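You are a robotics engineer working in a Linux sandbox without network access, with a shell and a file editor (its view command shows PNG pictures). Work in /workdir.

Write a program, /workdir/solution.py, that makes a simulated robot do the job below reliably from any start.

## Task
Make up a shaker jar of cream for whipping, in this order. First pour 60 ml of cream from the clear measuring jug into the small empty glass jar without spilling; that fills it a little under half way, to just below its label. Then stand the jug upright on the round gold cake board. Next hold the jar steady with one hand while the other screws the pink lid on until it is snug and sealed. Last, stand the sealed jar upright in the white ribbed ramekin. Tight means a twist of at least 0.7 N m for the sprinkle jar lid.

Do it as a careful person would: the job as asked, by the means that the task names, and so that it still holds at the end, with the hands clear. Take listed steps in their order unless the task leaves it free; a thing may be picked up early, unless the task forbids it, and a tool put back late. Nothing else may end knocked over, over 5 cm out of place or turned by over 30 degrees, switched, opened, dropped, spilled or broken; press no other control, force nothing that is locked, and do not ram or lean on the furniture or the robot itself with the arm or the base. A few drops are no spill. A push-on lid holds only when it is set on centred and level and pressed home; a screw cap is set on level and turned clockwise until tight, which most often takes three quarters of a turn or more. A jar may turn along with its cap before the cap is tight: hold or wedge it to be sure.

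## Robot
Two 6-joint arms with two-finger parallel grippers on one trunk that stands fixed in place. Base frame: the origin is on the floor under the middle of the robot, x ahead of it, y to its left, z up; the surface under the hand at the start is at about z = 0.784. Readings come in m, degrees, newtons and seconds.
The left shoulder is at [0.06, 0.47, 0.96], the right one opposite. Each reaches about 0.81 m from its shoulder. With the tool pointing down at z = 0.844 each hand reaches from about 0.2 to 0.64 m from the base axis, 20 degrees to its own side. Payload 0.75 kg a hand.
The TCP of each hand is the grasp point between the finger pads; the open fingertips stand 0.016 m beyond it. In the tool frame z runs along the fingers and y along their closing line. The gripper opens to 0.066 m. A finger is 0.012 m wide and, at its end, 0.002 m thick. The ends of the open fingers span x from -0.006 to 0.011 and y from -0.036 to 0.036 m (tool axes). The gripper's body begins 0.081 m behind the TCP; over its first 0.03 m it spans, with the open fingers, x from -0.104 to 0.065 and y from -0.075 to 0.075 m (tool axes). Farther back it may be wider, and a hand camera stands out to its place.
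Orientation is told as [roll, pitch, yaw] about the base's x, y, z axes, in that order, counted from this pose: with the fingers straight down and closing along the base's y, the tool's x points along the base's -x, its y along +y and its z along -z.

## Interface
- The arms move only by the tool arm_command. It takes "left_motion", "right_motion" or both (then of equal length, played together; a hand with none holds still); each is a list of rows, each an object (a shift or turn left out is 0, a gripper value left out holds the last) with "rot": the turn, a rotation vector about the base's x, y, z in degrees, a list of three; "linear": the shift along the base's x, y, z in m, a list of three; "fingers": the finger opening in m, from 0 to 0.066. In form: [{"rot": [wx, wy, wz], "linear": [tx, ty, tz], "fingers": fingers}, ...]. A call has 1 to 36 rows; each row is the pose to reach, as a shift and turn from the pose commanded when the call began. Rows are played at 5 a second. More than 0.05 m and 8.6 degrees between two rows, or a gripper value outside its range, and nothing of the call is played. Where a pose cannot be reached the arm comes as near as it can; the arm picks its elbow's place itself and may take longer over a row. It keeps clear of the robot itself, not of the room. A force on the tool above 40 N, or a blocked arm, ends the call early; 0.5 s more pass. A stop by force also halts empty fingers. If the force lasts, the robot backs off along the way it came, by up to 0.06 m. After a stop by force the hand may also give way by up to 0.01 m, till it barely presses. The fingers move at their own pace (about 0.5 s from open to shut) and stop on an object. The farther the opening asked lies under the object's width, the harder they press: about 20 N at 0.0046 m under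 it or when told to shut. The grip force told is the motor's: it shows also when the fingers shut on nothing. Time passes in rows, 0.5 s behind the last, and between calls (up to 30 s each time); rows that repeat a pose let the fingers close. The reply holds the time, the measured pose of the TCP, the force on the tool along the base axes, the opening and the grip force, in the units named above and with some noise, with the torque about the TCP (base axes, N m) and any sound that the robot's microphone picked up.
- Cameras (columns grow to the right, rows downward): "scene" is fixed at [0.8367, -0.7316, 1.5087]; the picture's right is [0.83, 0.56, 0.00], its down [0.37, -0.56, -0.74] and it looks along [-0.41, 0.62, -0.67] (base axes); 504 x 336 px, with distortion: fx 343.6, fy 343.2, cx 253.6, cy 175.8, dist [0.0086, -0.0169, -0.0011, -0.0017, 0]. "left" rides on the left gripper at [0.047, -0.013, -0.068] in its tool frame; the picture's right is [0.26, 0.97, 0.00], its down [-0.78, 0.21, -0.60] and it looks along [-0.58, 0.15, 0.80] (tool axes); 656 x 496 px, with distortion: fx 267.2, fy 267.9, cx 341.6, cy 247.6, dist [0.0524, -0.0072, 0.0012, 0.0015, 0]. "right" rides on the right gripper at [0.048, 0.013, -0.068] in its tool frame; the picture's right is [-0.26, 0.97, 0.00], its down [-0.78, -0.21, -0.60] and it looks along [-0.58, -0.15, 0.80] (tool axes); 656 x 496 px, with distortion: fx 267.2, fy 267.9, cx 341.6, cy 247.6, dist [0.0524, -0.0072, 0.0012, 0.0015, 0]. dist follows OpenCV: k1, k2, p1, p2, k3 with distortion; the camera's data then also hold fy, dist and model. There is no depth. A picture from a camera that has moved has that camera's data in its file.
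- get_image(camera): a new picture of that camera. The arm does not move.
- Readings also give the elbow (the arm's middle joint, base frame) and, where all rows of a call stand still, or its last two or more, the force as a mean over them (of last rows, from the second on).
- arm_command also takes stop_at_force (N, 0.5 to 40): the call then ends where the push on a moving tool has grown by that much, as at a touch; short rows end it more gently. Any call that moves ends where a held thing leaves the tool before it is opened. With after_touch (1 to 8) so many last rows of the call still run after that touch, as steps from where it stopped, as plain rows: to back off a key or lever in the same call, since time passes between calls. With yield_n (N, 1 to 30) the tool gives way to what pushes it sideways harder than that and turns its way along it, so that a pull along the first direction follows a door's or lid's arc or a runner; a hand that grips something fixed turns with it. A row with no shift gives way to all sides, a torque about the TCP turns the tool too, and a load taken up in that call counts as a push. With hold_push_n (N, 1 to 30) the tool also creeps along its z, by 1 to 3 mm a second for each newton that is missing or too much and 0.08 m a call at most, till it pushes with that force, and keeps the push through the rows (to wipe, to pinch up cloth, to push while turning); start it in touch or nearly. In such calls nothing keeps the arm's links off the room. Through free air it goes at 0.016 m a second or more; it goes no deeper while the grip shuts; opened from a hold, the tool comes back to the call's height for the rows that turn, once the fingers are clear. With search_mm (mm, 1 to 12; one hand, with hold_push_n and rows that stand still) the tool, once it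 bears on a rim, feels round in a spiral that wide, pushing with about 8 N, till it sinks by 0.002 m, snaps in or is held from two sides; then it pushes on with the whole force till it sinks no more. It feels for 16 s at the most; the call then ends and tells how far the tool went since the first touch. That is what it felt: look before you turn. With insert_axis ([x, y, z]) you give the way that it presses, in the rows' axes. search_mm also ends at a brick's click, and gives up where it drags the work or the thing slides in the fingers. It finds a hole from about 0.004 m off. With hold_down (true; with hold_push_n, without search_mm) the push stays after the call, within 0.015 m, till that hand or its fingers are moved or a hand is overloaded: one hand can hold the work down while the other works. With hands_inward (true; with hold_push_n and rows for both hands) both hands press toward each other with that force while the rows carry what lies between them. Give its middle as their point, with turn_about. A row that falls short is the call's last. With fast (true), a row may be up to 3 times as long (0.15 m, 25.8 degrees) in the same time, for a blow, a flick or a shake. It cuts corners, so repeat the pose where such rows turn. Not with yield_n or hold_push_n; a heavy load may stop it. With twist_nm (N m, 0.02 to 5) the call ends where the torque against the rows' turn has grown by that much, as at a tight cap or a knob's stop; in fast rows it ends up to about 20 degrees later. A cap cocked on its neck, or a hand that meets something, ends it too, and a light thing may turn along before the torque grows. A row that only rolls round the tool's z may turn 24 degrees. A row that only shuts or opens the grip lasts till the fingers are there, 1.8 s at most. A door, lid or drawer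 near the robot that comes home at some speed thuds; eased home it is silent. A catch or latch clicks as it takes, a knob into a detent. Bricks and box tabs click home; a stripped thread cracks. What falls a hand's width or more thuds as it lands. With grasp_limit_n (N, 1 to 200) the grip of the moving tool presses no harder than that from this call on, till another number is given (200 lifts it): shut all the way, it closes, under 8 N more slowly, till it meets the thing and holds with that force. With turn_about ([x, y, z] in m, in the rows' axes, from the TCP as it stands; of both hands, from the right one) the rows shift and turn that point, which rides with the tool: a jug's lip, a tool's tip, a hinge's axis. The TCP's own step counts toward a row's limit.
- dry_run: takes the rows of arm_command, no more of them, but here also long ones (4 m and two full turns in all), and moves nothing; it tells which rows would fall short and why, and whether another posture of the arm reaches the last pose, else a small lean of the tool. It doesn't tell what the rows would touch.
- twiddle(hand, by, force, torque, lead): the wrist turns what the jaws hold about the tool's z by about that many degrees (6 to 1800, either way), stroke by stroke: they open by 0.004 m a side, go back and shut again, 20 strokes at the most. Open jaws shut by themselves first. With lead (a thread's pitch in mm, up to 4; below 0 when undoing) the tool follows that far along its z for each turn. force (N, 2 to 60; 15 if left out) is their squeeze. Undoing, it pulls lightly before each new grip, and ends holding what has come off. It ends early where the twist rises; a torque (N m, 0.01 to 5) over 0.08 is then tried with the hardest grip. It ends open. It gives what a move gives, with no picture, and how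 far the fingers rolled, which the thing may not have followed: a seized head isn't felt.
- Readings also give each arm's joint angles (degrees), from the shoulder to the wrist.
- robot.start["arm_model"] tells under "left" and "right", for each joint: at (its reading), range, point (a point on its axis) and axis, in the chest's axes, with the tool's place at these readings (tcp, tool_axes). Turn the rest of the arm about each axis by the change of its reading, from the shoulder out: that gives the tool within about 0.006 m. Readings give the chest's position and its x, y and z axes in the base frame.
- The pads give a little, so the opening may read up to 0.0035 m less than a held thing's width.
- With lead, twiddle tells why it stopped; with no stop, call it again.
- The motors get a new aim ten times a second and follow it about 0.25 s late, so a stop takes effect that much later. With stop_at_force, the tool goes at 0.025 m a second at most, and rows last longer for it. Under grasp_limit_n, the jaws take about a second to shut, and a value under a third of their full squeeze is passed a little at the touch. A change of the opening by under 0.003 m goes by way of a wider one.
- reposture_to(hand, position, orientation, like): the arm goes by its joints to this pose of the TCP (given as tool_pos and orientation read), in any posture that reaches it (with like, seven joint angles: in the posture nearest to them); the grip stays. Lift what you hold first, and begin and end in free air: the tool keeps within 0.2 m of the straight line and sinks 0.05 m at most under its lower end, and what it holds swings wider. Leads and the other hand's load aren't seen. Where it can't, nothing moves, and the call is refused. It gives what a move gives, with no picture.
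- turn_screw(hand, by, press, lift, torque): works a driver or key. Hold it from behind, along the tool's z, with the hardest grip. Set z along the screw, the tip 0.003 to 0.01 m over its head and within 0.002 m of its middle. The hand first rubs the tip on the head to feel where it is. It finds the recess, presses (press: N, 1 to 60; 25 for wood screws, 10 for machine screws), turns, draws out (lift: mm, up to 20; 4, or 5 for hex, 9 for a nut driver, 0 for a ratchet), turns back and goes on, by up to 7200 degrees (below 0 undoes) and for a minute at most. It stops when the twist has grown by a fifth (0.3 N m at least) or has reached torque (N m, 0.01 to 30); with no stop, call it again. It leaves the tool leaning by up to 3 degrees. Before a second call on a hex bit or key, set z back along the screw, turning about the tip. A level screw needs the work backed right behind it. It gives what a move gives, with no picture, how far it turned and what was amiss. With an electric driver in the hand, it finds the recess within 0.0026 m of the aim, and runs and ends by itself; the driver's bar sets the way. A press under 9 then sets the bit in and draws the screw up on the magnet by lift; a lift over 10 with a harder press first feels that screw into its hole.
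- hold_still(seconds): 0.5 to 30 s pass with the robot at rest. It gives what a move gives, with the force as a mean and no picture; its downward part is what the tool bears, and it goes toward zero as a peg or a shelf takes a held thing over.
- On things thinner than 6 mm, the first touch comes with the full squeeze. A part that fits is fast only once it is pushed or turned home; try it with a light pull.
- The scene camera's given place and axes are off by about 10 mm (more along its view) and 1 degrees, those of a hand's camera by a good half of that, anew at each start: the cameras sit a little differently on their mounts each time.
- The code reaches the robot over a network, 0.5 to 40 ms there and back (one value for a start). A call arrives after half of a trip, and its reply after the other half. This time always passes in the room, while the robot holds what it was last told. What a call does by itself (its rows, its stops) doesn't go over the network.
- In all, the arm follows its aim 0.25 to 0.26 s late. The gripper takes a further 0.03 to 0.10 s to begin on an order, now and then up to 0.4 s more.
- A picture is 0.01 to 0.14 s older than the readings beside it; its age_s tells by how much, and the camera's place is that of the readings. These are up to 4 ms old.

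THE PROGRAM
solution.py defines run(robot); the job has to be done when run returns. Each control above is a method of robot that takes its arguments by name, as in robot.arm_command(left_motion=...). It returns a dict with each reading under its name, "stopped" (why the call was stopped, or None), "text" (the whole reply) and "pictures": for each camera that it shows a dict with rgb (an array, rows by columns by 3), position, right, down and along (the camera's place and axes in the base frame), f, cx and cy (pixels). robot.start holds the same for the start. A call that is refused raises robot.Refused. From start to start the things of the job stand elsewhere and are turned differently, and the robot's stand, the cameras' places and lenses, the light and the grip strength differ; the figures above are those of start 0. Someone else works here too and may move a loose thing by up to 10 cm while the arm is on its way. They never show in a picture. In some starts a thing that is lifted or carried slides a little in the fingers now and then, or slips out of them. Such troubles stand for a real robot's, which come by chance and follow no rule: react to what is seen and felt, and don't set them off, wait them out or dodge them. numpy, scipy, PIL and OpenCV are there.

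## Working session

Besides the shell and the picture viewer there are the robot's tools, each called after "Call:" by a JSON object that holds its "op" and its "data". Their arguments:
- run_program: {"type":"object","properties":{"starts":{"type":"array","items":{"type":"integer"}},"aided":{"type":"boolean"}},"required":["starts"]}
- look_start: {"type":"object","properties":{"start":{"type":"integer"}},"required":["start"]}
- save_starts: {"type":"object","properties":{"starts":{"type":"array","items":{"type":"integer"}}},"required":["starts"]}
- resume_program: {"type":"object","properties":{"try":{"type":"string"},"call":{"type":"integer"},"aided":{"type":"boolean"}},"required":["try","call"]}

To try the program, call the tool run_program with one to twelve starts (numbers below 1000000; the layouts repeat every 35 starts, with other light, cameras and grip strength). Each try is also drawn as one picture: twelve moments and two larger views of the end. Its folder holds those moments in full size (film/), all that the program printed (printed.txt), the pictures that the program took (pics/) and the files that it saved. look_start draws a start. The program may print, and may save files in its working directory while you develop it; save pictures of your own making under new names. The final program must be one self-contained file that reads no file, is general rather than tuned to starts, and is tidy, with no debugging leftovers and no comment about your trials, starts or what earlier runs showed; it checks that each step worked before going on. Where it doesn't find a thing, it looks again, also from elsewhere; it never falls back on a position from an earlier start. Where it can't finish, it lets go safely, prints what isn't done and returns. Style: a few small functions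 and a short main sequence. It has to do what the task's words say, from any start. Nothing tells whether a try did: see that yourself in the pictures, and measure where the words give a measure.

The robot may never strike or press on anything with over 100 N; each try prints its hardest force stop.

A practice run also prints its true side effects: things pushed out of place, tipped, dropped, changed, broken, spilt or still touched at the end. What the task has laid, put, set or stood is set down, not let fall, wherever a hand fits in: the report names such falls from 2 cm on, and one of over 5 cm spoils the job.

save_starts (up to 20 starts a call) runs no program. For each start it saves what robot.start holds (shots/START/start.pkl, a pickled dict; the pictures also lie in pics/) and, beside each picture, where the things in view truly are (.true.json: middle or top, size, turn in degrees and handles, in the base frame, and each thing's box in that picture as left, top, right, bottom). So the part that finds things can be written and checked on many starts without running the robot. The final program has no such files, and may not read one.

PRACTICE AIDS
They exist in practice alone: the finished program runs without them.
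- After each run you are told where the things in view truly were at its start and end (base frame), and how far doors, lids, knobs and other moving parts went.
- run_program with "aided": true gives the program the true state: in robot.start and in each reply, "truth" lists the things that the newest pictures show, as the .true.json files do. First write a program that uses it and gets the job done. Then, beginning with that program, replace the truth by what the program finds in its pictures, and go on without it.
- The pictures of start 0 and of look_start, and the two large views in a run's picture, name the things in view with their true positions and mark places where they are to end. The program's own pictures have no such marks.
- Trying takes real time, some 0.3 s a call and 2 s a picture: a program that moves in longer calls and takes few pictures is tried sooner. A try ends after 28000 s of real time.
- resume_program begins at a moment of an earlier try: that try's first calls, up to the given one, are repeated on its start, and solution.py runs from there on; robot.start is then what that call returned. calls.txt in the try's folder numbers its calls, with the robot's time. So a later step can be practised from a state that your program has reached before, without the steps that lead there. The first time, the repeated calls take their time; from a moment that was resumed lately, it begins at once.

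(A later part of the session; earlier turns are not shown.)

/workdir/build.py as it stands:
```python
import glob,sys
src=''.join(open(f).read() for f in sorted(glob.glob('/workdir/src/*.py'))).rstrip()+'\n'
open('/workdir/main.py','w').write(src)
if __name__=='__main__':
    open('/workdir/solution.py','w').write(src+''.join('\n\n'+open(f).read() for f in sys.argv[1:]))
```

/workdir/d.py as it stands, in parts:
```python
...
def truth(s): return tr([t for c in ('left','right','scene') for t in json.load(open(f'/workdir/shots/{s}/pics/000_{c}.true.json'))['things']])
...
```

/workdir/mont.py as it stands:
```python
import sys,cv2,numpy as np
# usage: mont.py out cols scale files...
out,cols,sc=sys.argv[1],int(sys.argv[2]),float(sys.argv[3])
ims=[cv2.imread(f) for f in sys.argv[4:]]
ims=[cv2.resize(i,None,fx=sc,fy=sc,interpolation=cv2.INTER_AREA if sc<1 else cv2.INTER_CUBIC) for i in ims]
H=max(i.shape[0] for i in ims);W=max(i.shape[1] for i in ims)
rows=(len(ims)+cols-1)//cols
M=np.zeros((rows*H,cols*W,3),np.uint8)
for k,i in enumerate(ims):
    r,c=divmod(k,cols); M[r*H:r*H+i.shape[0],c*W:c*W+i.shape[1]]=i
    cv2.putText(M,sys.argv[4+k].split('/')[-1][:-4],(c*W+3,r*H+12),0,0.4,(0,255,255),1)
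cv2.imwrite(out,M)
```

```bash
cd /workdir && cat src/c_find.py src/d_calib.py
```

```text
def ramp(value, low, high):
    return np.clip((value - low) / (high - low), 0, 1)


def gold(light, red, yellow):
    return np.minimum(ramp(yellow, 0.12, 0.2), ramp(red, -0.02, 0.02))


def pink(light, red, yellow):
    return np.minimum(ramp(red, 0.03, 0.16), ramp(-yellow, -0.03, 0.01))


def rosy(light, red, yellow):
    return ramp(red - np.maximum(yellow, 0), -0.04, 0.14)


def creamy(light, red, yellow):
    return np.minimum(ramp(yellow - np.maximum(red, 0), 0.015, 0.05), ramp(-red, -0.08, -0.05)) * ramp(light, 0.5, 0.7)


def chalky(light, red, yellow):
    return np.where((np.abs(red) > 0.06) | (yellow > 0.1), 0.5, ramp(light, 0.62, 1.02))


def brightness(light, red, yellow):
    return light


def redness(light, red, yellow):
    return red


def yellowness(light, red, yellow):
    return yellow


def pale_yellowness(light, red, yellow):
    return 0.1 * light + np.minimum(yellow, np.maximum(0.3 - yellow, 0))


class Kind:
    """What a round thing looks like.

    It shows its tint in the band of radii mark, at the given height, and not in the bands blank.
    Its outline is that of the circles (radius, height), and the value of edge falls by step or more across it.
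    """

    def __init__(self, tint, height, mark, blank, match, circles, edge, step, size, thin=False):
        self.tint, self.height, self.mark, self.blank, self.match = tint, height, mark, blank, match
        self.points = np.concatenate([circle(*c) for c in circles])
        self.edge, self.step, self.thin = edge, step, thin
        self.radius, self.top = size


KINDS = {
    'board': Kind(gold, 0.002, (0.06, 0.08), [(0.089, 0.098)], 0.55,
                  [(0.0842, 0.002)], yellowness, 0.06, (0.085, 0.003)),
    'lid': Kind(pink, 0.008, (0, 0.019), [(0.027, 0.034)], 0.6,
                [(0.0218, 0), (0.0216, 0.0135)], redness, 0.04, (0.022, 0.015)),
    'jug': Kind(creamy, 0.016, (0, 0.046), [(0.058, 0.068)], 0.5,
                [(0.0485, 0.003), (0.0503, 0.030)], pale_yellowness, 0.015, (0.061, 0.146)),
    'jar': Kind(rosy, 0.0755, (0.0188, 0.022), [(0.008, 0.014), (0.027, 0.031)], 0.33,
                [(0.0204, 0.0755)], redness, 0.03, (0.026, 0.094), thin=True),
    'ramekin': Kind(chalky, 0.046, (0.038, 0.043), [(0.018, 0.034)], 0.4,
                    [(0.0405, 0.046)], brightness, 0.03, (0.045, 0.046), thin=True),
}


def from_above(views, height, centre, span, step):
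    """A grid of places round centre, and each view's colours at them at that height."""
    ticks = [middle + np.arange(-half, half, step) for middle, half in zip(centre, np.broadcast_to(span, 2))]
    grid = np.dstack(np.meshgrid(*ticks, [TABLE + height]))
    layers = []
    for view in views:
        pixels = view.project(grid)
        layers.append(np.where(sample(view.hidden, pixels)[..., None] == 0, sample(view.colour, pixels), np.nan))
    return grid[..., :2], np.array(layers)


def search(views, name, near=(0.48, -0.05), span=(0.33, 0.45), lift=0.0):
    """The place on the table, within span of near, that looks most like the thing; None if none does."""
    kind = KINDS[name]
    step, rim = min(0.003, (kind.mark[1] - kind.mark[0]) / 2), kind.blank[-1][1] + 0.01
    grid, layers = from_above(views, kind.height + lift, near, np.add(span, rim), step)
    tint = kind.tint(*np.moveaxis(layers, -1, 0))
    total, seen = np.nansum(tint, 0).astype(np.float32), np.isfinite(tint).sum(0).astype(np.float32)
    ticks = np.arange(-int(rim / step), int(rim / step) + 1) * step
    radius = np.hypot(*np.meshgrid(ticks, ticks))

    def band_mean(band):
        kernel = ((radius >= band[0]) & (radius <= band[1])).astype(np.float32)
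        kernel /= kernel.sum()
        return cv2.filter2D(total, -1, kernel) / np.maximum(cv2.filter2D(seen, -1, kernel), 0.55 + 0.15 * len(views))

    match = band_mean(kind.mark) - np.max([band_mean(band) for band in kind.blank], 0)
    match[(np.abs(grid - near) > span).any(-1)] = 0
    best = np.unravel_index(match.argmax(), match.shape)
    search.last = match, grid
    return grid[best] if match[best] > kind.match else None


def outline(view, kind, pose, reach, points=None):
    """Points of the thing's outline, where the picture shows each within reach pixels, and the normals there."""
    points = kind.points if points is None else points
    pixels = view.project(moved(pose, points))
    order = cv2.convexHull(pixels.astype(np.float32), returnPoints=False)[:, 0]
    pixels = pixels[order]
    normals = (np.roll(pixels, -1, 0) - np.roll(pixels, 1, 0))[:, ::-1] * (1, -1)
    normals *= np.sign(np.sum((pixels - pixels.mean(0)) * normals)) / (length(normals)[:, None] + 1e-9)
    apart = max(4, int(4 * 0.0045 * view.scale(place(pose) + kind.height * UP))) if kind.thin else 4
    offsets = np.arange(-4 * reach - apart, 4 * reach + apart + 1) / 4
    profile = kind.edge(*cv2.split(sample(view.colour, pixels[:, None] + normals[:, None] * offsets[:, None])))
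    inside, middle, outside = profile[:, :-2 * apart], profile[:, apart:-apart], profile[:, 2 * apart:]
    strength = np.nan_to_num(middle - (inside + outside) / 2 if kind.thin else inside - outside, nan=-1)
    strength = cv2.blur(strength, (apart // 2 * 2 - 1, 1))
    found = pixels + normals * offsets[apart + strength.argmax(1), None]
    good = (strength.max(1) > kind.step) & (sample(view.hidden, found[None])[0] == 0)
    return points[order][good], found[good], normals[good]


def fit_outline(views, name, pose, pivot, spread, shape=None):
    """Refine a thing's pose by its outline; None if too little of the outline fits.

    It may turn about and shift along the axes of the pose pivot by about spread.
    If its outline depends on its pose, shape gives the points for a pose.
    """
    kind, x = KINDS[name], np.zeros(6)
    held = np.linalg.inv(pivot) @ pose

    def posed(x):
        return pivot @ nudge(*np.split(x * spread, 2)) @ held

    def misses(x, edges):
        return np.concatenate([np.sum((view.project(moved(posed(x), points)) - pixels) * normals, 1)
                               for view, (points, pixels, normals) in zip(views, edges)] + [2 * x])

    for slack in (0.008, 0.005, 0.003, 0.002):
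        points = shape(posed(x)) if shape else None
        edges = [outline(view, kind, posed(x), int(slack * view.scale(place(pose))) + 2, points) for view in views]
        fit = least_squares(misses, x, args=(edges,), loss='cauchy', f_scale=300 * slack)
        x = fit.x
    fit_outline.last = np.sum(np.abs(fit.fun[:-6]) < 1.2), len(fit.fun) - 6, x * spread
    return posed(x) if np.sum(np.abs(fit.fun[:-6]) < 1.2) > 20 * len(views) else None


HANDLE_LINE = np.array([(0.066, 0.132), (0.072, 0.132), (0.078, 0.1315), (0.084, 0.130), (0.090, 0.126), (0.094, 0.120)]
                       + [(0.0928 + 0.032 * height, height) for height in np.arange(0.112, 0.03, -0.007)])


def handle_match(view, spot, yaws):
    """For each yaw of the jug, how well the picture shows both edges of its handle there."""
    poses = on_table(spot, yaws)
    spine = np.insert(HANDLE_LINE, 1, 0, 1)
    along = np.gradient(spine, axis=0)
    along /= length(along)[:, None]
    middle = view.project(moved(poses, spine))
    run, wide, thick = (view.project(moved(poses, spine + offset)) - middle
                        for offset in (0.005 * along, (0, 0.011, 0), 0.005 * np.cross(along, (0, 1, 0))))
    normal = run[..., ::-1] * (1, -1) / (length(run)[..., None] + 1e-9)
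    half = np.hypot(np.sum(wide * normal, -1), np.sum(thick * normal, -1))[..., None]
    shade = np.where(view.hidden > 0, np.nan, view.colour @ np.float32((1, 1, 0)))
    steps = [sample(shade, middle + way * normal * (half + 1.2)) - sample(shade, middle + way * normal * (half - 1.2))
             for way in (1, -1)]
    steps = np.clip(np.nan_to_num(steps), -0.02, 0.04)
    return (steps.min(0) + steps.mean(0)).mean(1) / 0.08


def table_map(views, spots):
    """Places on the table that are well clear of its edges, and posts (x, y, radius, top) for all else on it."""
    step = 0.005
    grid, layers = from_above(views, 0.025, (0.52, 0.05), (0.4, 0.6), step)
    plain = (layers[..., 0] > 0.75) & (np.abs(layers[..., 1:]).max(-1) < 0.025)
    bare = (plain.sum(0) > 0.3 * np.isfinite(layers[..., 0]).sum(0)).astype(np.uint8)
    _, labels, sizes, _ = cv2.connectedComponentsWithStats(cv2.morphologyEx(bare, cv2.MORPH_OPEN, np.ones((5, 5))))
    top = cv2.findNonZero((labels == 1 + sizes[1:, cv2.CC_STAT_AREA].argmax()).astype(np.uint8))
    table = cv2.fillConvexPoly(np.zeros_like(bare), cv2.convexHull(top), 1)
    taken = cv2.erode(table, np.ones((7, 7))) & (1 - bare)
    for name, spot in spots.items():
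        taken[length(grid - spot) < KINDS[name].radius + 0.012] = 0
    left = grid[cv2.morphologyEx(taken, cv2.MORPH_OPEN, np.ones((5, 5))) > 0]
    cells, posts = left, []
    while len(left):
        near = length(left - left[0]) < 0.06
        middle = left[near].mean(0)
        bulky = np.sum(length(cells - middle) < 0.08) * step**2 > 0.004
        posts.append([*middle, length(left[near] - middle).max() + step / 2, 0.1 if bulky else 0.06])
        left = left[~near]
    inner = cv2.erode(table, np.ones((21, 21)), borderValue=0) > 0
    return grid[::6, ::6][inner[::6, ::6]], np.reshape(posts, (-1, 4))


# ---------------------------------------------------------------- calibration

class Model:
    """How an arm differs from its readings: camera turn and shift, joint offsets and shoulder shift."""

    SPREAD = np.r_[[0.25] * 3, [0.005] * 3, [0.4] * 3, [2.0] * 3, 0.003, 0.002, 0.002]

    def __init__(self, side):
        self.side, self.errors = side, np.zeros(15)

    def limbs(self, q):
        return [shift(*self.errors[12:]) @ pose for pose in limbs(self.side, q + self.errors[6:12])]

    def tool(self, q):
        return self.limbs(q)[2]

    def joints(self, pose, bend):
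        return inverse(self.side, shift(*-self.errors[12:]) @ pose, bend) - self.errors[6:12]

    def camera(self, q, told):
        mount = np.linalg.inv(forward(self.side, q)) @ told
        return self.tool(q) @ shift(*self.errors[3:6]) @ mount @ nudge(self.errors[:3], (0, 0, 0))


def fit_models(views, spots, sightings, noise):
    """Adjust the arm models and the things' places to sightings (view index, name, points, pixels, normals).

    Returns each thing's mean miss in pixels.
    """
    names = sorted({sighting[1] for sighting in sightings})
    models = list({view.arm.model: None for view in views})
    counts = [len(sighting[2]) for sighting in sightings]
    shot = np.repeat([sighting[0] for sighting in sightings], counts)
    thing = np.repeat([names.index(sighting[1]) for sighting in sightings], counts)
    points, pixels, normals = (np.concatenate(column) for column in list(zip(*sightings))[2:])
    owner = np.array([models.index(view.arm.model) for view in views])
    q, told = np.array([view.q for view in views]), np.array([view.told for view in views])
    lens = np.array([view.lens for view in views])[shot].T[..., None]
    poses = told.copy()

    def misses(x):
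        for i, model in enumerate(models):
            model.errors = x[15 * i:15 * i + 15] * Model.SPREAD
            poses[owner == i] = model.camera(q[owner == i], told[owner == i])
        feet = np.insert(x[15 * len(models):].reshape(-1, 2), 2, TABLE, 1)
        shown = project(lens, poses[shot], (points + feet[thing])[:, None])[:, 0]
        miss = np.sum((shown - pixels) * normals, 1) / noise
        return np.r_[miss / (1 + miss**2) ** 0.35, x[:15 * len(models)]]

    guess = np.concatenate([model.errors / Model.SPREAD for model in models] + [spots[name] for name in names])
    x = least_squares(misses, guess, x_scale='jac', ftol=1e-4, max_nfev=15).x
    miss = np.abs(misses(x)[:len(thing)]) * noise
    spots.update(zip(names, x[15 * len(models):].reshape(-1, 2)))
    for view, pose in zip(views, poses):
        view.pose = pose
    return {name: miss[thing == i].mean() for i, name in enumerate(names)}


def calibrate(views, spots):
    """Find the arms' errors from many views: first by the things' middles, then by their outlines."""
    for span, noise in ((0.11, 5.0), (0.03, 3.0)):
        middles = []
        for (i, view), name in itertools.product(enumerate(views), ('board', 'lid', 'jug')):
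            spot = search([view], name, spots[name], span)
            if spot is not None:
                middle = np.tile(KINDS[name].height * UP, (2, 1))
                middles.append((i, name, middle, view.project(moved(on_table(spot), middle)), np.eye(2)))
        fit_models(views, spots, middles, noise)
    spots['jar'] = search(views, 'jar')
    for reach, noise in ((5, 2.0), (3, 1.0), (2, 0.7)):
        edges = [(i, name, *outline(view, KINDS[name], on_table(spots[name]), reach))
                 for i, view in enumerate(views) for name in ('board', 'lid', 'jug', 'jar') if spots[name] is not None]
        miss = fit_models(views, spots, edges, noise)
    return miss
```

```bash
cd /workdir && cat src/e_arm.py src/f_plan.py
```

```text
# ---------------------------------------------------------------- arms

OPEN = 0.066
PARKED = np.array([0.0, -20, 90, 0, 90, 0])
SAG = np.array([0, -1, -0.35, 0, 0, 0])
FRICTION = np.array([0.12, 1.1, 0.45, 0.3, 0.45, 0.33])


class Arm:
    """One arm. Its joints stick, so each is commanded beyond its aim by its sag and its friction."""

    def __init__(self, cell, side):
        self.cell, self.side, self.model = cell, side, Model(side)
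        self.sag, self.friction = SAG.copy(), FRICTION.copy()
        self.aim = self.command = self.q
        self.load, self.grip = None, None

    def reading(self, name):
        return np.array(self.cell.reply[f'{self.side}_{name}'])

    @property
    def q(self):
        coarse = np.delete(self.reading('joint angles'), 2) * JOINT_SIGNS[self.side]
        roll, pitch, yaw = self.reading('orientation')
        told = shift(*self.reading('tool_pos')) @ turn('z', yaw) @ turn('y', pitch) @ turn('x', roll) @ pointing(90)
        fine = inverse(self.side, told, np.sign(coarse[4]))
        return fine if np.abs(fine - coarse).max() < 0.3 else coarse

    @property
    def pose(self):
        return self.model.tool(self.q)

    @property
    def bend(self):
        return np.sign(self.q[4])

    @property
    def gap(self):
        return float(self.reading('finger_gap'))

    def jump(self, q):
        """Go to q by the joints, through free air."""
        pose = forward(self.side, q + self.sag)
        angles = Rotation.from_matrix((pose @ pointing(90))[:3, :3]).as_euler('xyz', degrees=True)
        stopped = self.cell.call('reposture_to', hand=self.side, position=place(pose).tolist(),
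                                 orientation=angles.tolist(), like=np.insert(q * JOINT_SIGNS[self.side], 2, 0).tolist())
        self.aim, self.command = q, q + self.sag
        if stopped or np.abs(self.q - q).max() > 15:
            self.aim = self.command = self.q
            raise Trouble(stopped or f'the {self.side} arm took another posture')

    def play(self, commands, fingers=None, **options):
        """Play joint commands as rows. Returns True if the twist asked for in options ended them."""
        for first in range(0, len(commands), 36):
            begin, part = forward(self.side, self.command), np.array(commands[first:first + 36])
            rows = [{'linear': (place(pose) - place(begin)).tolist(), 'rot': rotation_between(begin, pose).tolist(),
                     **({} if fingers is None else {'fingers': fingers})} for pose in forward(self.side, part)]
            stopped = self.cell.call('arm_command', **{f'{self.side}_motion': rows}, **options)
            self.command = part[-1]
            if stopped:
                self.aim = self.command = self.q
                if 'torque grew' in stopped:
                    return True
                raise Trouble(stopped)
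        return False

    def follow(self, path, learn=True):
        """Follow a joint path; in free air, learn sag and friction from where the arm comes to rest."""
        way = np.clip(np.diff([self.q, *path], axis=0) / 0.08, -1, 1)
        commands = path + self.sag + self.friction * way
        self.play([*commands, commands[-1], commands[-1], path[-1] + self.sag])
        self.aim = path[-1]
        if learn:
            miss = np.clip(self.aim - self.q, -1.5, 1.5)
            self.sag = np.clip(self.sag + 0.75 * miss * np.abs(way[-1]), SAG - 2.5, SAG + 2.5)
            self.friction = np.clip(self.friction + 0.25 * miss * way[-1], 0.5 * FRICTION, 1.6 * FRICTION)

    def swing(self, q):
        count = int(np.abs(q - self.q).max() / 2.5) + 1
        self.follow(np.linspace(self.q, q, count + 1)[1:])

    def trace(self, poses, learn=True):
        path = self.model.joints(poses, self.bend)
        if not np.abs(np.diff([self.q, *path], axis=0)).max() < 30:
            raise Trouble(f'the {self.side} arm cannot follow its way')
        self.follow(path, learn)

    def glide(self, *poses, learn=True, **pace):
        self.trace(route(self.pose, *poses, **pace), learn)

    @property
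    def miss(self):
        return place(self.pose) - place(self.model.tool(self.aim))

    def settle(self, within=0.001):
        for _ in range(4):
            if length(self.miss) > within or np.abs(self.aim - self.q).max() > 600 * within:
                self.follow(self.aim[None])

    def set_fingers(self, gap):
        self.play([self.command] * 2, fingers=gap)
        if gap and abs(self.gap - gap) > 0.003:
            self.cell.call('hold_still', seconds=0.7)


class Cell:
    """The robot, its latest readings, and where the things are known to stand."""

    def __init__(self, robot):
        self.robot, self.reply = robot, robot.start
        self.left, self.right = Arm(self, 'left'), Arm(self, 'right')
        self.things = {}
        self.free_spots, self.clutter = None, None

    def call(self, control, **arguments):
        """Use one of the robot's controls. Returns why it ended early, if it did."""
        try:
            self.reply = getattr(self.robot, control)(**arguments)
        except self.robot.Refused as refusal:
            raise Trouble(f'{control} was refused: {refusal}') from refusal
        return self.reply['stopped'] or ('out of reach' if 'out of reach' in self.reply['text'] else None)

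    def view(self, arm=None, wait=0.5):
        """A new picture from that arm's camera, or else from the scene camera."""
        camera = arm.side if arm else 'scene'
        if arm and wait:
            self.call('hold_still', seconds=wait)
        return View(self.robot.get_image(camera=camera)['pictures'][camera], arm)

    def other(self, arm):
        return self.right if arm is self.left else self.left

    def spot(self, name):
        return place(self.things[name])[:2]

    def posts(self, without=()):
        """Upright cylinders (x, y, radius, top) that the hands must keep clear of."""
        skipped = {'board', self.left.load, self.right.load, *without}
        posts = [(*place(pose)[:2], KINDS[name].radius, place(pose)[2] - TABLE + KINDS[name].top)
                 for name, pose in self.things.items() if name not in skipped]
        if 'jug' in self.things.keys() - skipped:
            posts += [(*place(self.things['jug'] @ shift(x))[:2], 0.016, 0.146) for x in (-0.056, 0.07, 0.088)]
        return np.array([*posts, *self.clutter])


# ---------------------------------------------------------------- planning

LENS_AT = np.array([0.047, 0, -0.068])
HAND_BALLS = np.array([(0.051, 0.009, -0.08, 0.014), (0.051, -0.009, -0.08, 0.014), (-0.087, 0, -0.114, 0.03),
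                       (-0.005, 0, -0.125, 0.036), (0, 0, -0.165, 0.036), (0, 0, -0.2, 0.04)]
                      + [(0, y, -0.09, 0.022) for y in (-0.058, -0.03, 0, 0.03, 0.058)])
FINGER_BALLS = np.array([(0.0025, 0.001, 0.01, 0.007), (0.002, 0.003, -0.004, 0.01), (0.009, 0.009, -0.022, 0.011),
                         (-0.007, 0.009, -0.022, 0.011), (0.017, 0.014, -0.044, 0.013), (-0.017, 0.014, -0.044, 0.013)])
LOAD_BALLS = {'lid': np.array([(0, 0, 0.016, 0.023)]),
              'jar': np.array([(0, 0, 0.021, 0.027), (0, 0, 0.065, 0.027)]),
              'jug': np.array([(0, 0, 0.06, 0.056), (0, 0, 0.11, 0.06), (0.094, 0, 0.036, 0.012)]
                              + [(*point, 0.018) for point in circle(0.037, 0.016, 10)])}
PLATFORM_FRONT, PLATFORM_TOP = 0.18, 0.832
AMPLE, ENOUGH = 0.02, 0.006


def balls_at(poses, balls):
    centres = moved(poses, balls[:, :3])
    return np.concatenate([centres, np.broadcast_to(balls[:, 3:], centres.shape[:-1] + (1,))], -1)


def arm_balls(arm, q, gap):
    """Balls (x, y, z, radius) that cover the forearm and the hand."""
    _, wrist, tool = arm.model.limbs(q)
    finger = FINGER_BALLS + (0, gap / 2, 0, 0)
    forearm = np.array([(0, 0, -back, 0.036) for back in np.arange(0.055, FOREARM, 0.06)])
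    return np.concatenate([balls_at(tool, np.r_[HAND_BALLS, finger, finger * (1, -1, 1, 1)]), balls_at(wrist, forearm)], -2)


def all_balls(arm, q=None):
    """The balls of the arm and its load as it stands, or over all the postures q."""
    q = arm.q if q is None else np.asarray(q)
    balls = [arm_balls(arm, q, arm.gap)]
    if arm.load:
        balls.append(balls_at(arm.model.tool(q) @ np.linalg.inv(arm.grip), LOAD_BALLS[arm.load]))
    return np.concatenate(balls, -2).reshape(-1, 4)


def clearance(balls, posts, others):
    """The least distance from each set of balls to the posts, the robot's own stand and the other balls."""
    def outside(across, above):
        return np.where(np.minimum(across, above) > 0, np.hypot(across, above), np.maximum(across, above))

    flat = balls.reshape(-1, 4)
    posts = np.r_[posts, [(*shoulder[:2], 0.075, 0.22) for shoulder in SHOULDER.values()]]
    gaps = [outside(cdist(flat[:, :2], posts[:, :2]) - posts[:, 2], flat[:, 2:3] - TABLE - posts[:, 3]).min(1),
            outside(flat[:, 0] - PLATFORM_FRONT, flat[:, 2] - PLATFORM_TOP),
            np.where(flat[:, 2] - flat[:, 3] < TABLE - 0.007, 0, np.inf)]
    if len(others):
        gaps.append((cdist(flat[:, :3], others[:, :3]) - others[:, 3]).min(1) - 0.015)
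    return (np.min(gaps, 0) - flat[:, 3]).reshape(balls.shape[:-1]).min(-1)


def raised(arm, q, part=1.0):
    """The posture with the arm swung up about its shoulder, that part of the way to above all things."""
    tool = place(arm.model.tool(q)) - SHOULDER[arm.side]
    out = np.maximum(length(tool[..., :2]) * np.cos(np.radians(bearing(tool) - q[..., 0])), 0.2)
    angle = np.clip(np.degrees((TABLE + 0.27 - SHOULDER[arm.side][2] - tool[..., 2]) / out), 0, 55)
    return q - np.multiply.outer(angle * part, [0, 1, 0, 0, 0, 0])


def rate(arm, ways, bend, posts, gap=OPEN, others=(), load=None, swung=True):
    """Room to spare, up to AMPLE, on each of many ways of tool poses; below zero where a way is barred.

    A degree from a joint's limit counts as a millimetre. If swung, the arm swings down to a way's first pose.
    The load is given by its balls in the tool's axes.
    """
    q = arm.model.joints(ways, bend)
    spare = np.minimum(np.minimum(q - JOINT_LOW, JOINT_HIGH - q).min(-1), bend * q[..., 4] - 8).min(-1)
    smooth = (np.abs(np.diff(q, axis=1)) < 100).all((1, 2))
    room = np.where(smooth & (spare > 0), np.minimum(spare / 1000, AMPLE), -1.0)
    fit = np.flatnonzero(room > 0)
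    for some in np.array_split(fit, len(fit) // 200 + 1) if len(fit) else ():
        postures = np.concatenate([q[some]] + [raised(arm, q[some, :1], part) for part in (0.15, 0.35, 0.6, 1) if swung], 1)
        balls = arm_balls(arm, postures, gap)
        if load is not None:
            balls = np.concatenate([balls, balls_at(arm.model.tool(postures), load)], -2)
        room[some] = np.minimum(room[some], clearance(balls, posts, others).min(1))
    return room


def sees(tools, points, others=()):
    """For each tool pose, whether its camera has all the points in its picture, past the open fingers and the others."""
    ray = moved(np.linalg.inv(tools), points) - LENS_AT
    ahead, upward = ray @ (-0.59, 0, 0.81), ray @ (0.81, 0, 0.59)
    framed = (np.abs(ray[..., 1]) < 0.95 * ahead) & (np.abs(upward) < 0.8 * ahead - 0.2 * np.abs(ray[..., 1]))
    for lens_off in (-0.013, 0.013):
        reach = (OPEN / 2 - 0.002 - np.sign(ray[..., 1]) * lens_off) / (np.abs(ray[..., 1]) + 1e-9)
        x, _, z = np.moveaxis(LENS_AT + ray * reach[..., None], -1, 0)
        framed &= (reach > 1) | (z > 0.018) | (np.abs(x - 0.001) > 0.017 - 0.36 * z)
    if len(others):
        lens = moved(tools, LENS_AT[None])
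        for point in points:
            way = (lens - point)[:, 0]
            along = np.clip(way @ (others[:, :3] - point).T / length(way)[:, None] ** 2, 0, 1)
            framed[:, 0] &= (length(point + along[..., None] * way[:, None] - others[:, :3]) > others[:, 3]).all(1)
    return framed.all(-1)


def travel(arm, q):
    """Bring an empty hand to the posture q by way of the air above all things."""
    cell = arm.cell
    if length(raised(arm, arm.q) - arm.q) > 3:
        arm.swing(raised(arm, arm.q))
    above, folded = raised(arm, q), np.r_[0, PARKED[1:3], 0, 0, 0]
    keep = np.array([1, 0, 0, 1, 1, 1])
    choices = [[above], [arm.q * keep + folded, above * keep + folded, above], [PARKED, above]]

    def room(stops):
        postures = np.concatenate([np.linspace(a, b, 15)[1:] for a, b in zip([arm.q] + stops, stops)])
        return min(clearance(arm_balls(arm, postures, arm.gap), cell.posts(), all_balls(cell.other(arm))).min(), AMPLE)

    stops = max(choices, key=room)
    if room(stops) < 0:
        raise Trouble(f'no free way for the {arm.side} arm')
    for stop in stops:
        arm.jump(stop)
    if length(above - q) > 0:
        arm.swing(q)


def park(arm):
    if np.abs(arm.q - PARKED).max() > 5:
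        travel(arm, PARKED)
```

```bash
cd /workdir && cat solution.py | head -150; ls tmp runs runs/011_start41 runs/012_start41 | head -150; cat tmp/exp_screw.py | head -120
```

```text
import sys; sys.path.insert(0,'/workdir')
from kin import *
import pickle
np.set_printoptions(suppress=True,linewidth=250,precision=1)
def run(robot):
    cal=pickle.load(open('/workdir/tmp/cal_41.pkl','rb')); log=[]
    a=Arm3(robot,'right',cal['right']); l=Arm3(robot,'left',cal['left']); sys.stdout=open('o.txt','w',buffering=1)
    def th(n='measuring jug'): return [t for t in l.r['truth'] if t['name']==n][0]
    p0,a0=l.p,a.p
    def show(t,r): 
        l.read(r); a.read(r); x=l
        j=th('sprinkle jar'); d=th('sprinkle jar lid'); print(t,x.r['clock'],(l.p-p0)*1000,(a.p-a0)*1000,round(l.q[5],1),'gap',x.gap,x.F,x.T[2],a.T[2],'jar',j['centre'],j['yaw'],j['tilt'],'lid',d['centre'],(d['yaw']-j['yaw']-100)%-360,[s for s in r['text'].split('\n') if not s.startswith(('left_','right_','chest','clock','stops so')) and 'joints allow' not in s])
    def turn(d,n,**kw): show(f'turn {d}',robot.arm_command(left_motion=[{'rot':(l.R[:,2]*d*k/n).tolist()} for k in range(1,n+1)],**kw))
    def grip(f): show(f'grip {f}',robot.arm_command(left_motion=[{'fingers':f}]*2))
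    show('start',robot.start)
    turn(0,5,hold_push_n=8)
    for s in range(2):
        turn(110,11,hold_push_n=8,twist_nm=.3); grip(.056); turn(-110,6); grip(0)
    turn(90,18,hold_push_n=8,twist_nm=.2)
    for k in range(10):
        turn(4,2,hold_push_n=8)
    grip(.06)
runs:
003_start0
004_start0
004_start1
005_start16
006_start16
007_start16
007_start22
007_start41
008_start16
009_start16
010_start16
011_start41
012_start41
013_start41

runs/011_start41:
calls.txt
film
film.png
log.pkl
o.txt
pics
printed.txt
solution.py

runs/012_start41:
calls.txt
film
film.png
log.pkl
o.txt
pics
printed.txt
solution.py

tmp:
a.png
b.png
cal_16.pkl
cal_22.pkl
cal_41.pkl
edges.pkl
exp_screw.py
m0.png
m1.png
m2.png
pnp_007_start16.pkl
pnp_007_start22.pkl
pnp_007_start41.pkl
import sys; sys.path.insert(0,'/workdir')
from kin import *
import pickle
np.set_printoptions(suppress=True,linewidth=250,precision=1)
def U(a): return np.array([np.cos(np.radians(a)),np.sin(np.radians(a)),0])
def run(robot):
    cal=pickle.load(open('/workdir/tmp/cal_41.pkl','rb')); log=[]
    a=Arm3(robot,'right',cal['right']); l=Arm3(robot,'left',cal['left']); sys.stdout=open('o.txt','w',buffering=1)
    def th(n='measuring jug'): return [t for t in max(a.r,l.r,key=lambda r:r['clock'])['truth'] if t['name']==n][0]
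    def show(t,x): 
        j=th('sprinkle jar'); d=th('sprinkle jar lid'); print(t,x.r['clock'],*x.err(),'gap',x.gap,x.F,x.T[2],'jar',j['centre'],j['yaw'],j['tilt'],'lid',d['centre'],d['yaw'],d['tilt'],{k:v for k,v in d.items() if k not in('size','box','name','centre','yaw','tilt','foot_top_z')})
    def pic(h,tag):
        g=robot.get_image(camera=h); log.append((h,tag,a.q,l.q,g))
    robot.get_image(camera='scene'); a.repo(a.q); l.repo(np.array([0,-20,90,0,90,0.]))
    jar=np.array(th('sprinkle jar')['centre']); jar[2]=.784
    j=th(); yaw=j['yaw']; u=U(yaw); c=np.array(j['centre'])-0.0147*u; c[2]=.784
    R=rpy(0,5-90,yaw+90); p=c+u*0.0955+[0,0,.095]+0.013*R[:,2]; back=p-R[:,2]*0.06
    a.tj(back+[0,0,.12],R,0.032); a.tl(back,R); a.settle(2,2)
    a.tl(p,R,v=0.01,learn=False); a.grip(0); m=a.mid.copy()
    a.tl(p+[0,0,0.03],R,v=0.005)
    b=np.array(th('cake board')['centre']); D=rot('z',-35); p2=b+D@(p-c); R2=D@R
    a.tl(p2+[0,0,.03],R2,v=.012); a.tl(p2+[0,0,.001],R2,v=.004,learn=False); print(th()); a.mid=m; a.follow([a.aim],learn=False); print(th(),a.err()); a.grip(0.032); a.tl(p2-R2[:,2]*.07,R2,v=.01); print(th())
    a.tl(p2-R2[:,2]*.1+[0,0,.05],R2)
    R=rpy(0,12-90,75); p=jar+[0,0,.054]-.003*R[:,2]; back=p-.07*U(75)
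    a.tj(back+[0,0,.06],R,.066); a.tl(back+[0,0,.004],R,v=.01); a.settle(); pic('right','jar'); print(a.q)
    a.tl(p,R,v=.008,learn=False); show('at jar',a); a.grip(0); show('jar held',a); pic('right','held')
    lid=np.array(th('sprinkle jar lid')['centre']); lid[2]=.784+.0185
    R=rpy(0,0,75); l.tj(lid+[0,0,.12],R,.06); l.tl(lid+[0,0,.03],R); l.settle(); pic('left','lid'); l.tl(lid,R,v=.005,learn=False); show('at lid',l); l.grip(0); show('lid held',l)
    l.tl(lid+[0,0,.11],R); show('up',l); pic('left','lidup'); R=rpy(0,0,75+45); top=jar+[0,0,.093+.0185]
    l.tl(top+[0,0,.015],R); l.settle(.7); show('above',l); pic('right','above'); pic('left','above');pic('scene','above'); print(l.q)
    for dz in (8,4,0,-3,-6,-9,-12):
        l.tl(top+[0,0,dz/1000],R,v=.003,learn=False); show(dz,l)
    pic('right','on'); pic('scene','on')
    for s in range(5):
        for k in range(6):
            l.aim=l.aim+[0,0,0,0,0,15]; l.play([l.cmd+[0,0,0,0,0,7.5],l.cmd+[0,0,0,0,0,15]],twist_nm=0.9); show('  turn',l)
            if l.r['stopped']: break
        print('holder',a.read(l.r),*a.err())
        if l.r['stopped']: break
        l.grip(.056); l.aim=l.aim-[0,0,0,0,0,90]; l.play([l.cmd-[0,0,0,0,0,18*k] for k in range(1,6)]); l.grip(0); show('regrip',l)
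    pic('scene','end'); pic('right','end'); pic('left','end'); print(l.r['text'])
    pickle.dump(log,open('log.pkl','wb'))
```

View /workdir/start0/pics/000_scene.png

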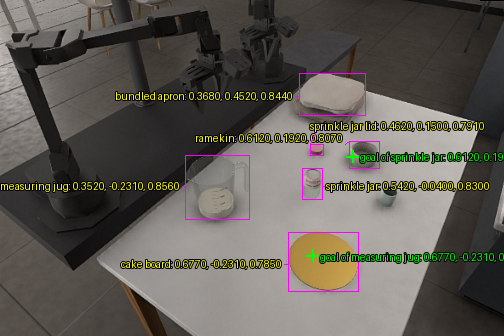

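```bash
cd /workdir && cat runs/011_start41/solution.py; cut -c1-260 runs/011_start41/o.txt | head -60; ls runs/011_start41/pics; cat lay.py | head -40; cat t7.py | head -40
```

```text
import sys; sys.path.insert(0,'/workdir')
from kin import *
import pickle
np.set_printoptions(suppress=True,linewidth=200,precision=1)
def U(a): return np.array([np.cos(np.radians(a)),np.sin(np.radians(a)),0])
def run(robot):
    cal=pickle.load(open('/workdir/tmp/cal_41.pkl','rb')); log=[]
    a=Arm3(robot,'right',cal['right']); l=Arm3(robot,'left',cal['left']); sys.stdout=open('o.txt','w',buffering=1)
    def th(n='measuring jug',r=None): return [t for t in (r or a.r)['truth'] if t['name']==n][0]
    def show(t): j=th(); print(t,a.r['clock'],*a.err(),'gap',a.gap,j['centre'],j['yaw'],'tilt',j['tilt'],j['foot_top_z'],a.mid)
    def pic(h,tag):
        g=robot.get_image(camera=h); log.append((h,tag,a.q,l.q,g))
    robot.get_image(camera='scene'); a.repo(a.q); l.repo(np.array([0,-20,90,0,90,0.]))
    jar=np.array(th('sprinkle jar')['centre']); jar[2]=.784
    j=th(); yaw=j['yaw']; u=U(yaw); c=np.array(j['centre'])-0.0147*u; c[2]=.784
    R=rpy(0,5-90,yaw+90); p=c+u*0.0955+[0,0,.095]+0.013*R[:,2]; back=p-R[:,2]*0.06
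    a.tj(back+[0,0,.12],R,0.032); a.tl(back,R); a.settle(2,2); print(a.q)
    pic('right','pre')
    a.tl(p,R,v=0.01,learn=False); show('at')
    a.grip(0); show('grip'); pic('right','grip')
    a.tl(p+[0,0,0.03],R,v=0.005); show('lift'); a.settle(2); show('settled'); pic('right','lift')
    Rj=rot('z',yaw+180); lip=R.T@(c-u*.0705+[0,0,.145]-p); G=Rj.T@R
    az=150
    def pose(t,back=0.008,h=0.112): Rt=rot('z',az)@rot('y',t)@G; return jar-U(az)*back+[0,0,h]-Rt@lip,Rt
    Rl=rpy(0,-50,-75); l.tj(jar+[0,0,.16]-Rl[:,2]*.13,Rl); l.tl(jar+[0,0,.03]-Rl[:,2]*.13,Rl); print(l.q)
    a.tl(*pose(0,.05,.175),v=.012,w=3); show('near'); pic('left','near'); pic('right','near')
    a.tposes([pose(t,.05-.042*t/50,.175-.05*t/50) for t in np.arange(2,50.1,2)]); a.settle(); show('50'); pic('left','50'); pic('right','50'); pic('scene','50')
    print(a.q)
    a.tposes([pose(t,h=.125-.0008*(t-50)) for t in np.arange(51,60.1,1)]); show('60'); pic('left','60')
    for t in np.arange(61,73,1):
        a.tposes([pose(t,h=.117)],learn=False); show(str(t)); pic('left',str(t)); print('    ',{k:v for k,v in th('sprinkle jar').items() if k not in('size','box','name')})
    pic('scene','end'); pic('right','end'); print(a.r['truth'])
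    pickle.dump(log,open('log.pkl','wb'))
[ 23.1  30.9 131.  -65.3 -76.8  16.3]
at 16.7 [ 0.8 -0.7 -0. ] [-0.3  0.4 -0.3] gap 0.032 [0.292, -0.104, 0.856] -8.0 tilt 0 [0.784, 0.929] [-0.  -1.2 -0.2  0.2 -0.1  0.1]
grip 17.8 [ 0.2 -0.6  1.1] [ 0.1  0.9 -0.3] gap 0.0049 [0.293, -0.104, 0.856] -8.0 tilt 0 [0.783, 0.929] [-0.  -1.2 -0.2  0.2 -0.1  0.1]
lift 20.1 [-1.  -1.  -6.3] [-0.7 -0.4 -0. ] gap 0.0047 [0.293, -0.105, 0.874] -8.0 tilt 4 [0.796, 0.952] [-0.  -1.6 -0.3  0.1 -0.4  1. ]
settled 21.4 [-0.7 -0.7 -0.8] [-0.4 -0.1  0.1] gap 0.0047 [0.293, -0.104, 0.88] -8.0 tilt 3 [0.803, 0.958] [-0.  -1.5 -0.4  0.4 -0.6  1. ]
[-36.2   3.1 136.2 -89.7  31.9 124.9]
near 34.2 [ 0.1 -2.  -4.3] [-0.6 -0.1 -0. ] gap 0.0047 [0.455, 0.004, 0.876] -30.0 tilt 4 [0.798, 0.954] [ 0.1 -1.7 -0.6  0.5 -0.5  1.3]
50 41.7 [-0.1 -0.6  0.2] [-0.   0.4 -0.4] gap 0.004 [0.444, 0.009, 0.925] -30.0 tilt 53 [0.811, 1.039] [ 0.1 -2.1 -0.7  0.2 -0.7  0.8]
[ 46.9  28.7  98.3 -20.4 -35.  -36.1]
60 44.9 [ 0.8  0.4 -0.6] [ 0.4  0.2 -0. ] gap 0.004 [0.441, 0.013, 0.936] -31.0 tilt 63 [0.825, 1.048] [ 0.1 -2.3 -0.6  0.1 -0.5  0.5]
61 46.2 [-2.4  1.2  0.4] [0.4 0.2 0.3] gap 0.004 [0.438, 0.014, 0.94] -31.0 tilt 64 [0.829, 1.051] [ 0.1 -2.3 -0.6  0.1 -0.5  0.5]
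     {'centre': [0.336, 0.073, 0.83], 'yaw': -134.0, 'tilt': 0, 'foot_top_z': [0.784, 0.877]}
62 47.5 [-2.9  1.5  2. ] [0.4 0.1 0.4] gap 0.004 [0.437, 0.014, 0.943] -31.0 tilt 65 [0.833, 1.054] [ 0.1 -2.3 -0.6  0.1 -0.5  0.5]
     {'centre': [0.336, 0.073, 0.83], 'yaw': -134.0, 'tilt': 0, 'foot_top_z': [0.784, 0.877]}
63 49.0 [-0.9  1.4  0.4] [0.1 0.2 0.3] gap 0.003 [0.437, 0.01, 0.943] -34.0 tilt 65 [0.832, 1.053] [ 0.1 -2.3 -0.6  0.1 -0.5  0.5]
     {'centre': [0.336, 0.073, 0.83], 'yaw': -134.0, 'tilt': 0, 'foot_top_z': [0.784, 0.877]}
64 50.3 [0.4 0.2 1. ] [ 0.1  0.3 -0.1] gap 0.003 [0.437, 0.01, 0.945] -34.0 tilt 66 [0.836, 1.055] [ 0.1 -2.3 -0.6  0.1 -0.5  0.5]
     {'centre': [0.336, 0.073, 0.83], 'yaw': -134.0, 'tilt': 0, 'foot_top_z': [0.784, 0.877]}
65 51.6 [-0.6  0.7  2.3] [ 0.4 -0.   0.1] gap 0.003 [0.436, 0.011, 0.948] -36.0 tilt 67 [0.839, 1.058] [ 0.1 -2.3 -0.6  0.1 -0.5  0.5]
     {'centre': [0.336, 0.073, 0.83], 'yaw': -134.0, 'tilt': 0, 'foot_top_z': [0.784, 0.877]}
66 53.0 [-0.8  0.2  2.8] [ 0.5  0.2 -0.2] gap 0.003 [0.435, 0.011, 0.951] -36.0 tilt 68 [0.841, 1.06] [ 0.1 -2.3 -0.6  0.1 -0.5  0.5]
     {'centre': [0.336, 0.073, 0.83], 'yaw': -134.0, 'tilt': 0, 'foot_top_z': [0.784, 0.877]}
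67 54.3 [-0.9  0.8 -0.6] [0.1 0.5 0.1] gap 0.003 [0.433, 0.011, 0.949] -34.0 tilt 69 [0.841, 1.058] [ 0.1 -2.3 -0.6  0.1 -0.5  0.5]
     {'centre': [0.336, 0.073, 0.83], 'yaw': -134.0, 'tilt': 0, 'foot_top_z': [0.784, 0.877]}
68 55.6 [-2.7  1.4  4.8] [0.7 0.2 0.5] gap 0.003 [0.432, 0.013, 0.956] -36.0 tilt 70 [0.848, 1.065] [ 0.1 -2.3 -0.6  0.1 -0.5  0.5]
     {'centre': [0.336, 0.073, 0.83], 'yaw': -134.0, 'tilt': 0, 'foot_top_z': [0.784, 0.877]}
69 57.1 [-1.9  1.2  1.1] [0.2 0.3 0.4] gap 0.003 [0.431, 0.012, 0.955] -35.0 tilt 71 [0.848, 1.062] [ 0.1 -2.3 -0.6  0.1 -0.5  0.5]
     {'centre': [0.336, 0.073, 0.83], 'yaw': -134.0, 'tilt': 0, 'foot_top_z': [0.784, 0.877]}
70 58.4 [-0.6  0.1  4.2] [0.6 0.1 0. ] gap 0.0029 [0.432, 0.013, 0.96] -37.0 tilt 72 [0.853, 1.066] [ 0.1 -2.3 -0.6  0.1 -0.5  0.5]
     {'centre': [0.336, 0.073, 0.83], 'yaw': -134.0, 'tilt': 0, 'foot_top_z': [0.784, 0.877]}
71 59.7 [-1.4  1.1  1.3] [ 0.5  0.5 -0. ] gap 0.0029 [0.43, 0.014, 0.959] -37.0 tilt 73 [0.853, 1.065] [ 0.1 -2.3 -0.6  0.1 -0.5  0.5]
     {'centre': [0.336, 0.073, 0.83], 'yaw': -134.0, 'tilt': 0, 'foot_top_z': [0.784, 0.877]}
72 61.1 [-1.6  0.8  2.9] [0.4 0.3 0.2] gap 0.0029 [0.429, 0.014, 0.962] -37.0 tilt 74 [0.857, 1.067] [ 0.1 -2.3 -0.6  0.1 -0.5  0.5]
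     {'centre': [0.336, 0.073, 0.83], 'yaw': -134.0, 'tilt': 0, 'foot_top_z': [0.784, 0.877]}
[{'name': 'measuring jug', 'centre': [0.429, 0.014, 0.962], 'size': [0.173, 0.12, 0.145], 'yaw': -37.0, 'tilt': 74, 'foot_top_z': [0.857, 1.067], 'handles': [[0.441, 0.004, 1.041]]}, {'name': 'sprinkle jar', 'centre': [0.336, 0.073, 0.83], 'size': [0.052, 0.05
000_left.json
000_left.png
000_right.json
000_right.png
000_scene.json
000_scene.png
001_scene.json
001_scene.png
010_right.json
010_right.png
013_right.json
013_right.png
017_right.json
017_right.png
023_left.json
023_left.png
024_right.json
024_right.png
028_left.json
028_left.png
029_right.json
029_right.png
030_scene.json
030_scene.png
032_left.json
032_left.png
034_left.json
034_left.png
037_left.json
037_left.png
039_left.json
039_left.png
041_left.json
041_left.png
043_left.json
043_left.png
046_left.json
046_left.png
048_left.json
048_left.png
050_left.json
050_left.png
052_left.json
052_left.png
055_left.json
055_left.png
057_left.json
057_left.png
059_left.json
059_left.png
060_scene.json
060_scene.png
061_right.json
061_right.png
import pickle,json,glob,numpy as np,cv2,sys
ims=[]
for s in range(40):
    d=pickle.load(open(f'shots/{s}/start.pkl','rb'))
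    th={}
    for c in ('left','right','scene'):
        for t in json.load(open(f'shots/{s}/pics/000_{c}.true.json'))['things']: th[t['name']]=t
    j=th['measuring jug']
    print(s,'jug',j['centre'][:2],j['yaw'],j['size'],j['foot_top_z'],'jar',th['sprinkle jar']['centre'][:2],'lid',th['sprinkle jar lid']['centre'][:2],'ram',th['ramekin']['centre'][:2],'board',th['cake board']['centre'][:2],'cam',d['pictures']['scene']['position'],[k for k in th if k not in ('measuring jug','sprinkle jar','sprinkle jar lid','ramekin','cake board')])
    ims.append(d['pictures']['scene']['rgb'])
print(set(i.shape for i in ims))
for k in range(3):
    rows=[np.hstack(ims[k*12+r*3:k*12+r*3+3]) for r in range(4)]
    cv2.imwrite(f'tmp/m{k}.png',np.vstack(rows)[...,::-1])
from d import *
ims=[]
for run in (16,22,41):
    s,log=pickle.load(open(f'runs/007_start{run}/log.pkl','rb')); t=tr(s['truth']); sv=View(s['pictures']['scene'])
    sp={n:search([sv],n) for n in('board','lid','jug')}
    A,V=mkviews(log[::4]); calibrate(V,sp); print({n:((sp[n]-t[n])*1000).round(1) for n in sp})
    t['yaw']+=bearing(sp['board']-sp['lid'])-bearing(t['board']-t['lid'])
    Y=np.arange(-180,180,.5); M=np.array([handle_match(v,sp['jug'],Y) for v in V]); far=np.abs(wrap(Y-t['yaw']))>15
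    for v,m in zip(V+[V[0]],list(M)+[M.mean(0)]):
        d=place(v.pose)-[*sp['jug'],.86]; print(v.arm.side,'d %.2f az %4.0f el %2.0f  err %6.1f  peak %.2f other %.2f'%(length(d),wrap(bearing(d)-t['yaw']),np.degrees(np.arcsin(d[2]/length(d))),wrap(Y[m.argmax()]-t['yaw']),m[~far].max(),m[far].max()))
```

```bash
cd /workdir && python - <<'E'
from d import *
for s in range(35):
    t=truth(s); print(s,' '.join(f"{k}={np.round(v,2)}" for k,v in sorted(t.items())))
E
```

```text
0 board=[ 0.68 -0.23] jar=[ 0.54 -0.04] jug=[ 0.34 -0.24] lid=[0.46 0.15] ramekin=[0.61 0.19] yaw=57.0
1 board=[ 0.63 -0.19] jar=[0.33 0.04] jug=[ 0.34 -0.26] lid=[0.4  0.06] ramekin=[0.55 0.  ] yaw=63.0
2 board=[ 0.46 -0.16] cup=[0.59 0.05] jar=[0.23 0.11] jug=[ 0.28 -0.13] lid=[0.31 0.15] ramekin=[0.41 0.12] yaw=98.0
3 board=[ 0.69 -0.14] jar=[0.27 0.02] jug=[ 0.36 -0.28] lid=[0.4 0.1] ramekin=[0.53 0.01] yaw=22.0
4 board=[ 0.52 -0.31] cup=[ 0.6  -0.05] jar=[ 0.32 -0.03] jug=[ 0.3  -0.35] lid=[0.32 0.05] ramekin=[0.43 0.  ] yaw=-173.0
5 board=[ 0.61 -0.18] jar=[0.41 0.04] jug=[ 0.36 -0.17] lid=[0.4  0.18] ramekin=[0.62 0.22] yaw=24.0
6 board=[ 0.52 -0.13] jar=[0.34 0.07] jug=[ 0.28 -0.1 ] lid=[0.4  0.22] ramekin=[0.56 0.1 ] yaw=-8.0
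7 board=[ 0.55 -0.2 ] cup=[0.56 0.  ] jar=[0.28 0.02] jug=[ 0.28 -0.19] lid=[0.28 0.1 ] ramekin=[0.38 0.  ] yaw=-76.0
8 board=[ 0.5  -0.11] cup=[0.58 0.05] jar=[0.23 0.03] jug=[ 0.28 -0.14] lid=[0.3  0.15] ramekin=[0.47 0.07] yaw=-53.0
9 board=[ 0.6  -0.37] jar=[ 0.45 -0.15] jug=[ 0.37 -0.35] lid=[ 0.4 -0. ] ramekin=[0.57 0.04] yaw=-88.0
10 board=[ 0.68 -0.28] jar=[ 0.42 -0.12] jug=[ 0.29 -0.37] lid=[ 0.4  -0.01] ramekin=[ 0.52 -0.05] yaw=80.0
11 board=[ 0.6 -0.1] jar=[0.31 0.07] jug=[ 0.25 -0.07] lid=[0.4  0.23] ramekin=[0.59 0.2 ] yaw=8.0
12 board=[ 0.57 -0.34] jar=[ 0.45 -0.16] jug=[ 0.29 -0.29] lid=[ 0.4  -0.02] ramekin=[0.56 0.02] yaw=-126.0
13 board=[ 0.6  -0.22] jar=[0.27 0.  ] jug=[ 0.3  -0.19] lid=[0.4  0.12] ramekin=[0.61 0.16] yaw=46.0
14 board=[ 0.64 -0.11] jar=[0.32 0.16] jug=[ 0.3  -0.19] lid=[0.4  0.17] ramekin=[0.64 0.16] yaw=-149.0
15 board=[ 0.62 -0.32] jar=[ 0.28 -0.06] jug=[ 0.35 -0.24] lid=[0.39 0.05] ramekin=[ 0.55 -0.04] yaw=-53.0
16 board=[ 0.65 -0.23] jar=[ 0.42 -0.01] jug=[ 0.41 -0.24] lid=[0.4 0.1] ramekin=[0.61 0.11] yaw=-144.0
17 board=[ 0.7 -0.3] jar=[0.36 0.08] jug=[ 0.45 -0.2 ] lid=[0.5 0.1] ramekin=[0.6  0.02] yaw=85.0
18 board=[ 0.64 -0.13] jar=[ 0.4  -0.03] jug=[ 0.39 -0.19] lid=[0.4 0.1] ramekin=[0.64 0.1 ] yaw=180.0
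19 board=[ 0.61 -0.2 ] jar=[0.29 0.06] jug=[ 0.39 -0.26] lid=[0.45 0.15] ramekin=[0.43 0.06] yaw=158.0
20 board=[ 0.55 -0.24] cup=[ 0.62 -0.05] jar=[ 0.3  -0.03] jug=[ 0.34 -0.22] lid=[0.34 0.05] ramekin=[ 0.54 -0.04] yaw=92.0
21 board=[ 0.67 -0.32] jar=[ 0.52 -0.08] jug=[ 0.41 -0.3 ] lid=[0.4  0.02] ramekin=[0.56 0.05] yaw=-67.0
22 board=[ 0.58 -0.25] cup=[ 0.6  -0.05] jar=[ 0.28 -0.06] jug=[ 0.28 -0.25] lid=[0.32 0.05] ramekin=[ 0.49 -0.02] yaw=5.0
23 board=[ 0.66 -0.11] jar=[0.56 0.06] jug=[ 0.36 -0.11] lid=[0.45 0.12] ramekin=[0.61 0.19] yaw=108.0
24 board=[ 0.71 -0.28] jar=[0.61 0.06] jug=[ 0.41 -0.25] lid=[0.54 0.1 ] ramekin=[ 0.62 -0.05] yaw=10.0
25 board=[ 0.6  -0.21] jar=[0.34 0.16] jug=[ 0.27 -0.12] lid=[0.4  0.17] ramekin=[0.55 0.1 ] yaw=-67.0
26 board=[ 0.47 -0.15] cup=[0.61 0.  ] jar=[0.37 0.02] jug=[ 0.28 -0.21] lid=[0.33 0.1 ] ramekin=[0.53 0.11] yaw=84.0
27 board=[ 0.7  -0.18] jar=[0.32 0.08] jug=[ 0.39 -0.22] lid=[0.44 0.1 ] ramekin=[0.6  0.16] yaw=-24.0
28 board=[ 0.67 -0.3 ] jar=[ 0.52 -0.1 ] jug=[ 0.26 -0.28] lid=[0.4  0.03] ramekin=[0.54 0.03] yaw=-20.0
29 board=[ 0.72 -0.26] jar=[0.44 0.11] jug=[ 0.49 -0.22] lid=[0.53 0.1 ] ramekin=[ 0.6  -0.02] yaw=-67.0
30 board=[ 0.64 -0.15] jar=[0.37 0.05] jug=[ 0.34 -0.15] lid=[0.45 0.2 ] ramekin=[0.51 0.1 ] yaw=-150.0
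31 board=[ 0.52 -0.23] cup=[ 0.59 -0.05] jar=[ 0.27 -0.06] jug=[ 0.28 -0.25] lid=[0.31 0.05] ramekin=[0.48 0.02] yaw=-68.0
32 board=[ 0.62 -0.35] jar=[ 0.37 -0.07] jug=[ 0.35 -0.36] lid=[ 0.4 -0. ] ramekin=[ 0.54 -0.1 ] yaw=114.0
33 board=[ 0.65 -0.26] jar=[ 0.24 -0.1 ] jug=[ 0.43 -0.2 ] lid=[0.4  0.04] ramekin=[0.49 0.1 ] yaw=-122.0
34 board=[ 0.62 -0.23] jar=[0.39 0.03] jug=[ 0.38 -0.12] lid=[0.4  0.14] ramekin=[0.56 0.16] yaw=169.0
```

```bash
cd /workdir && python mont.py tmp/a.png 2 1 runs/011_start41/pics/{028,041,048,055}_left.png
```

```text
(no output)
```

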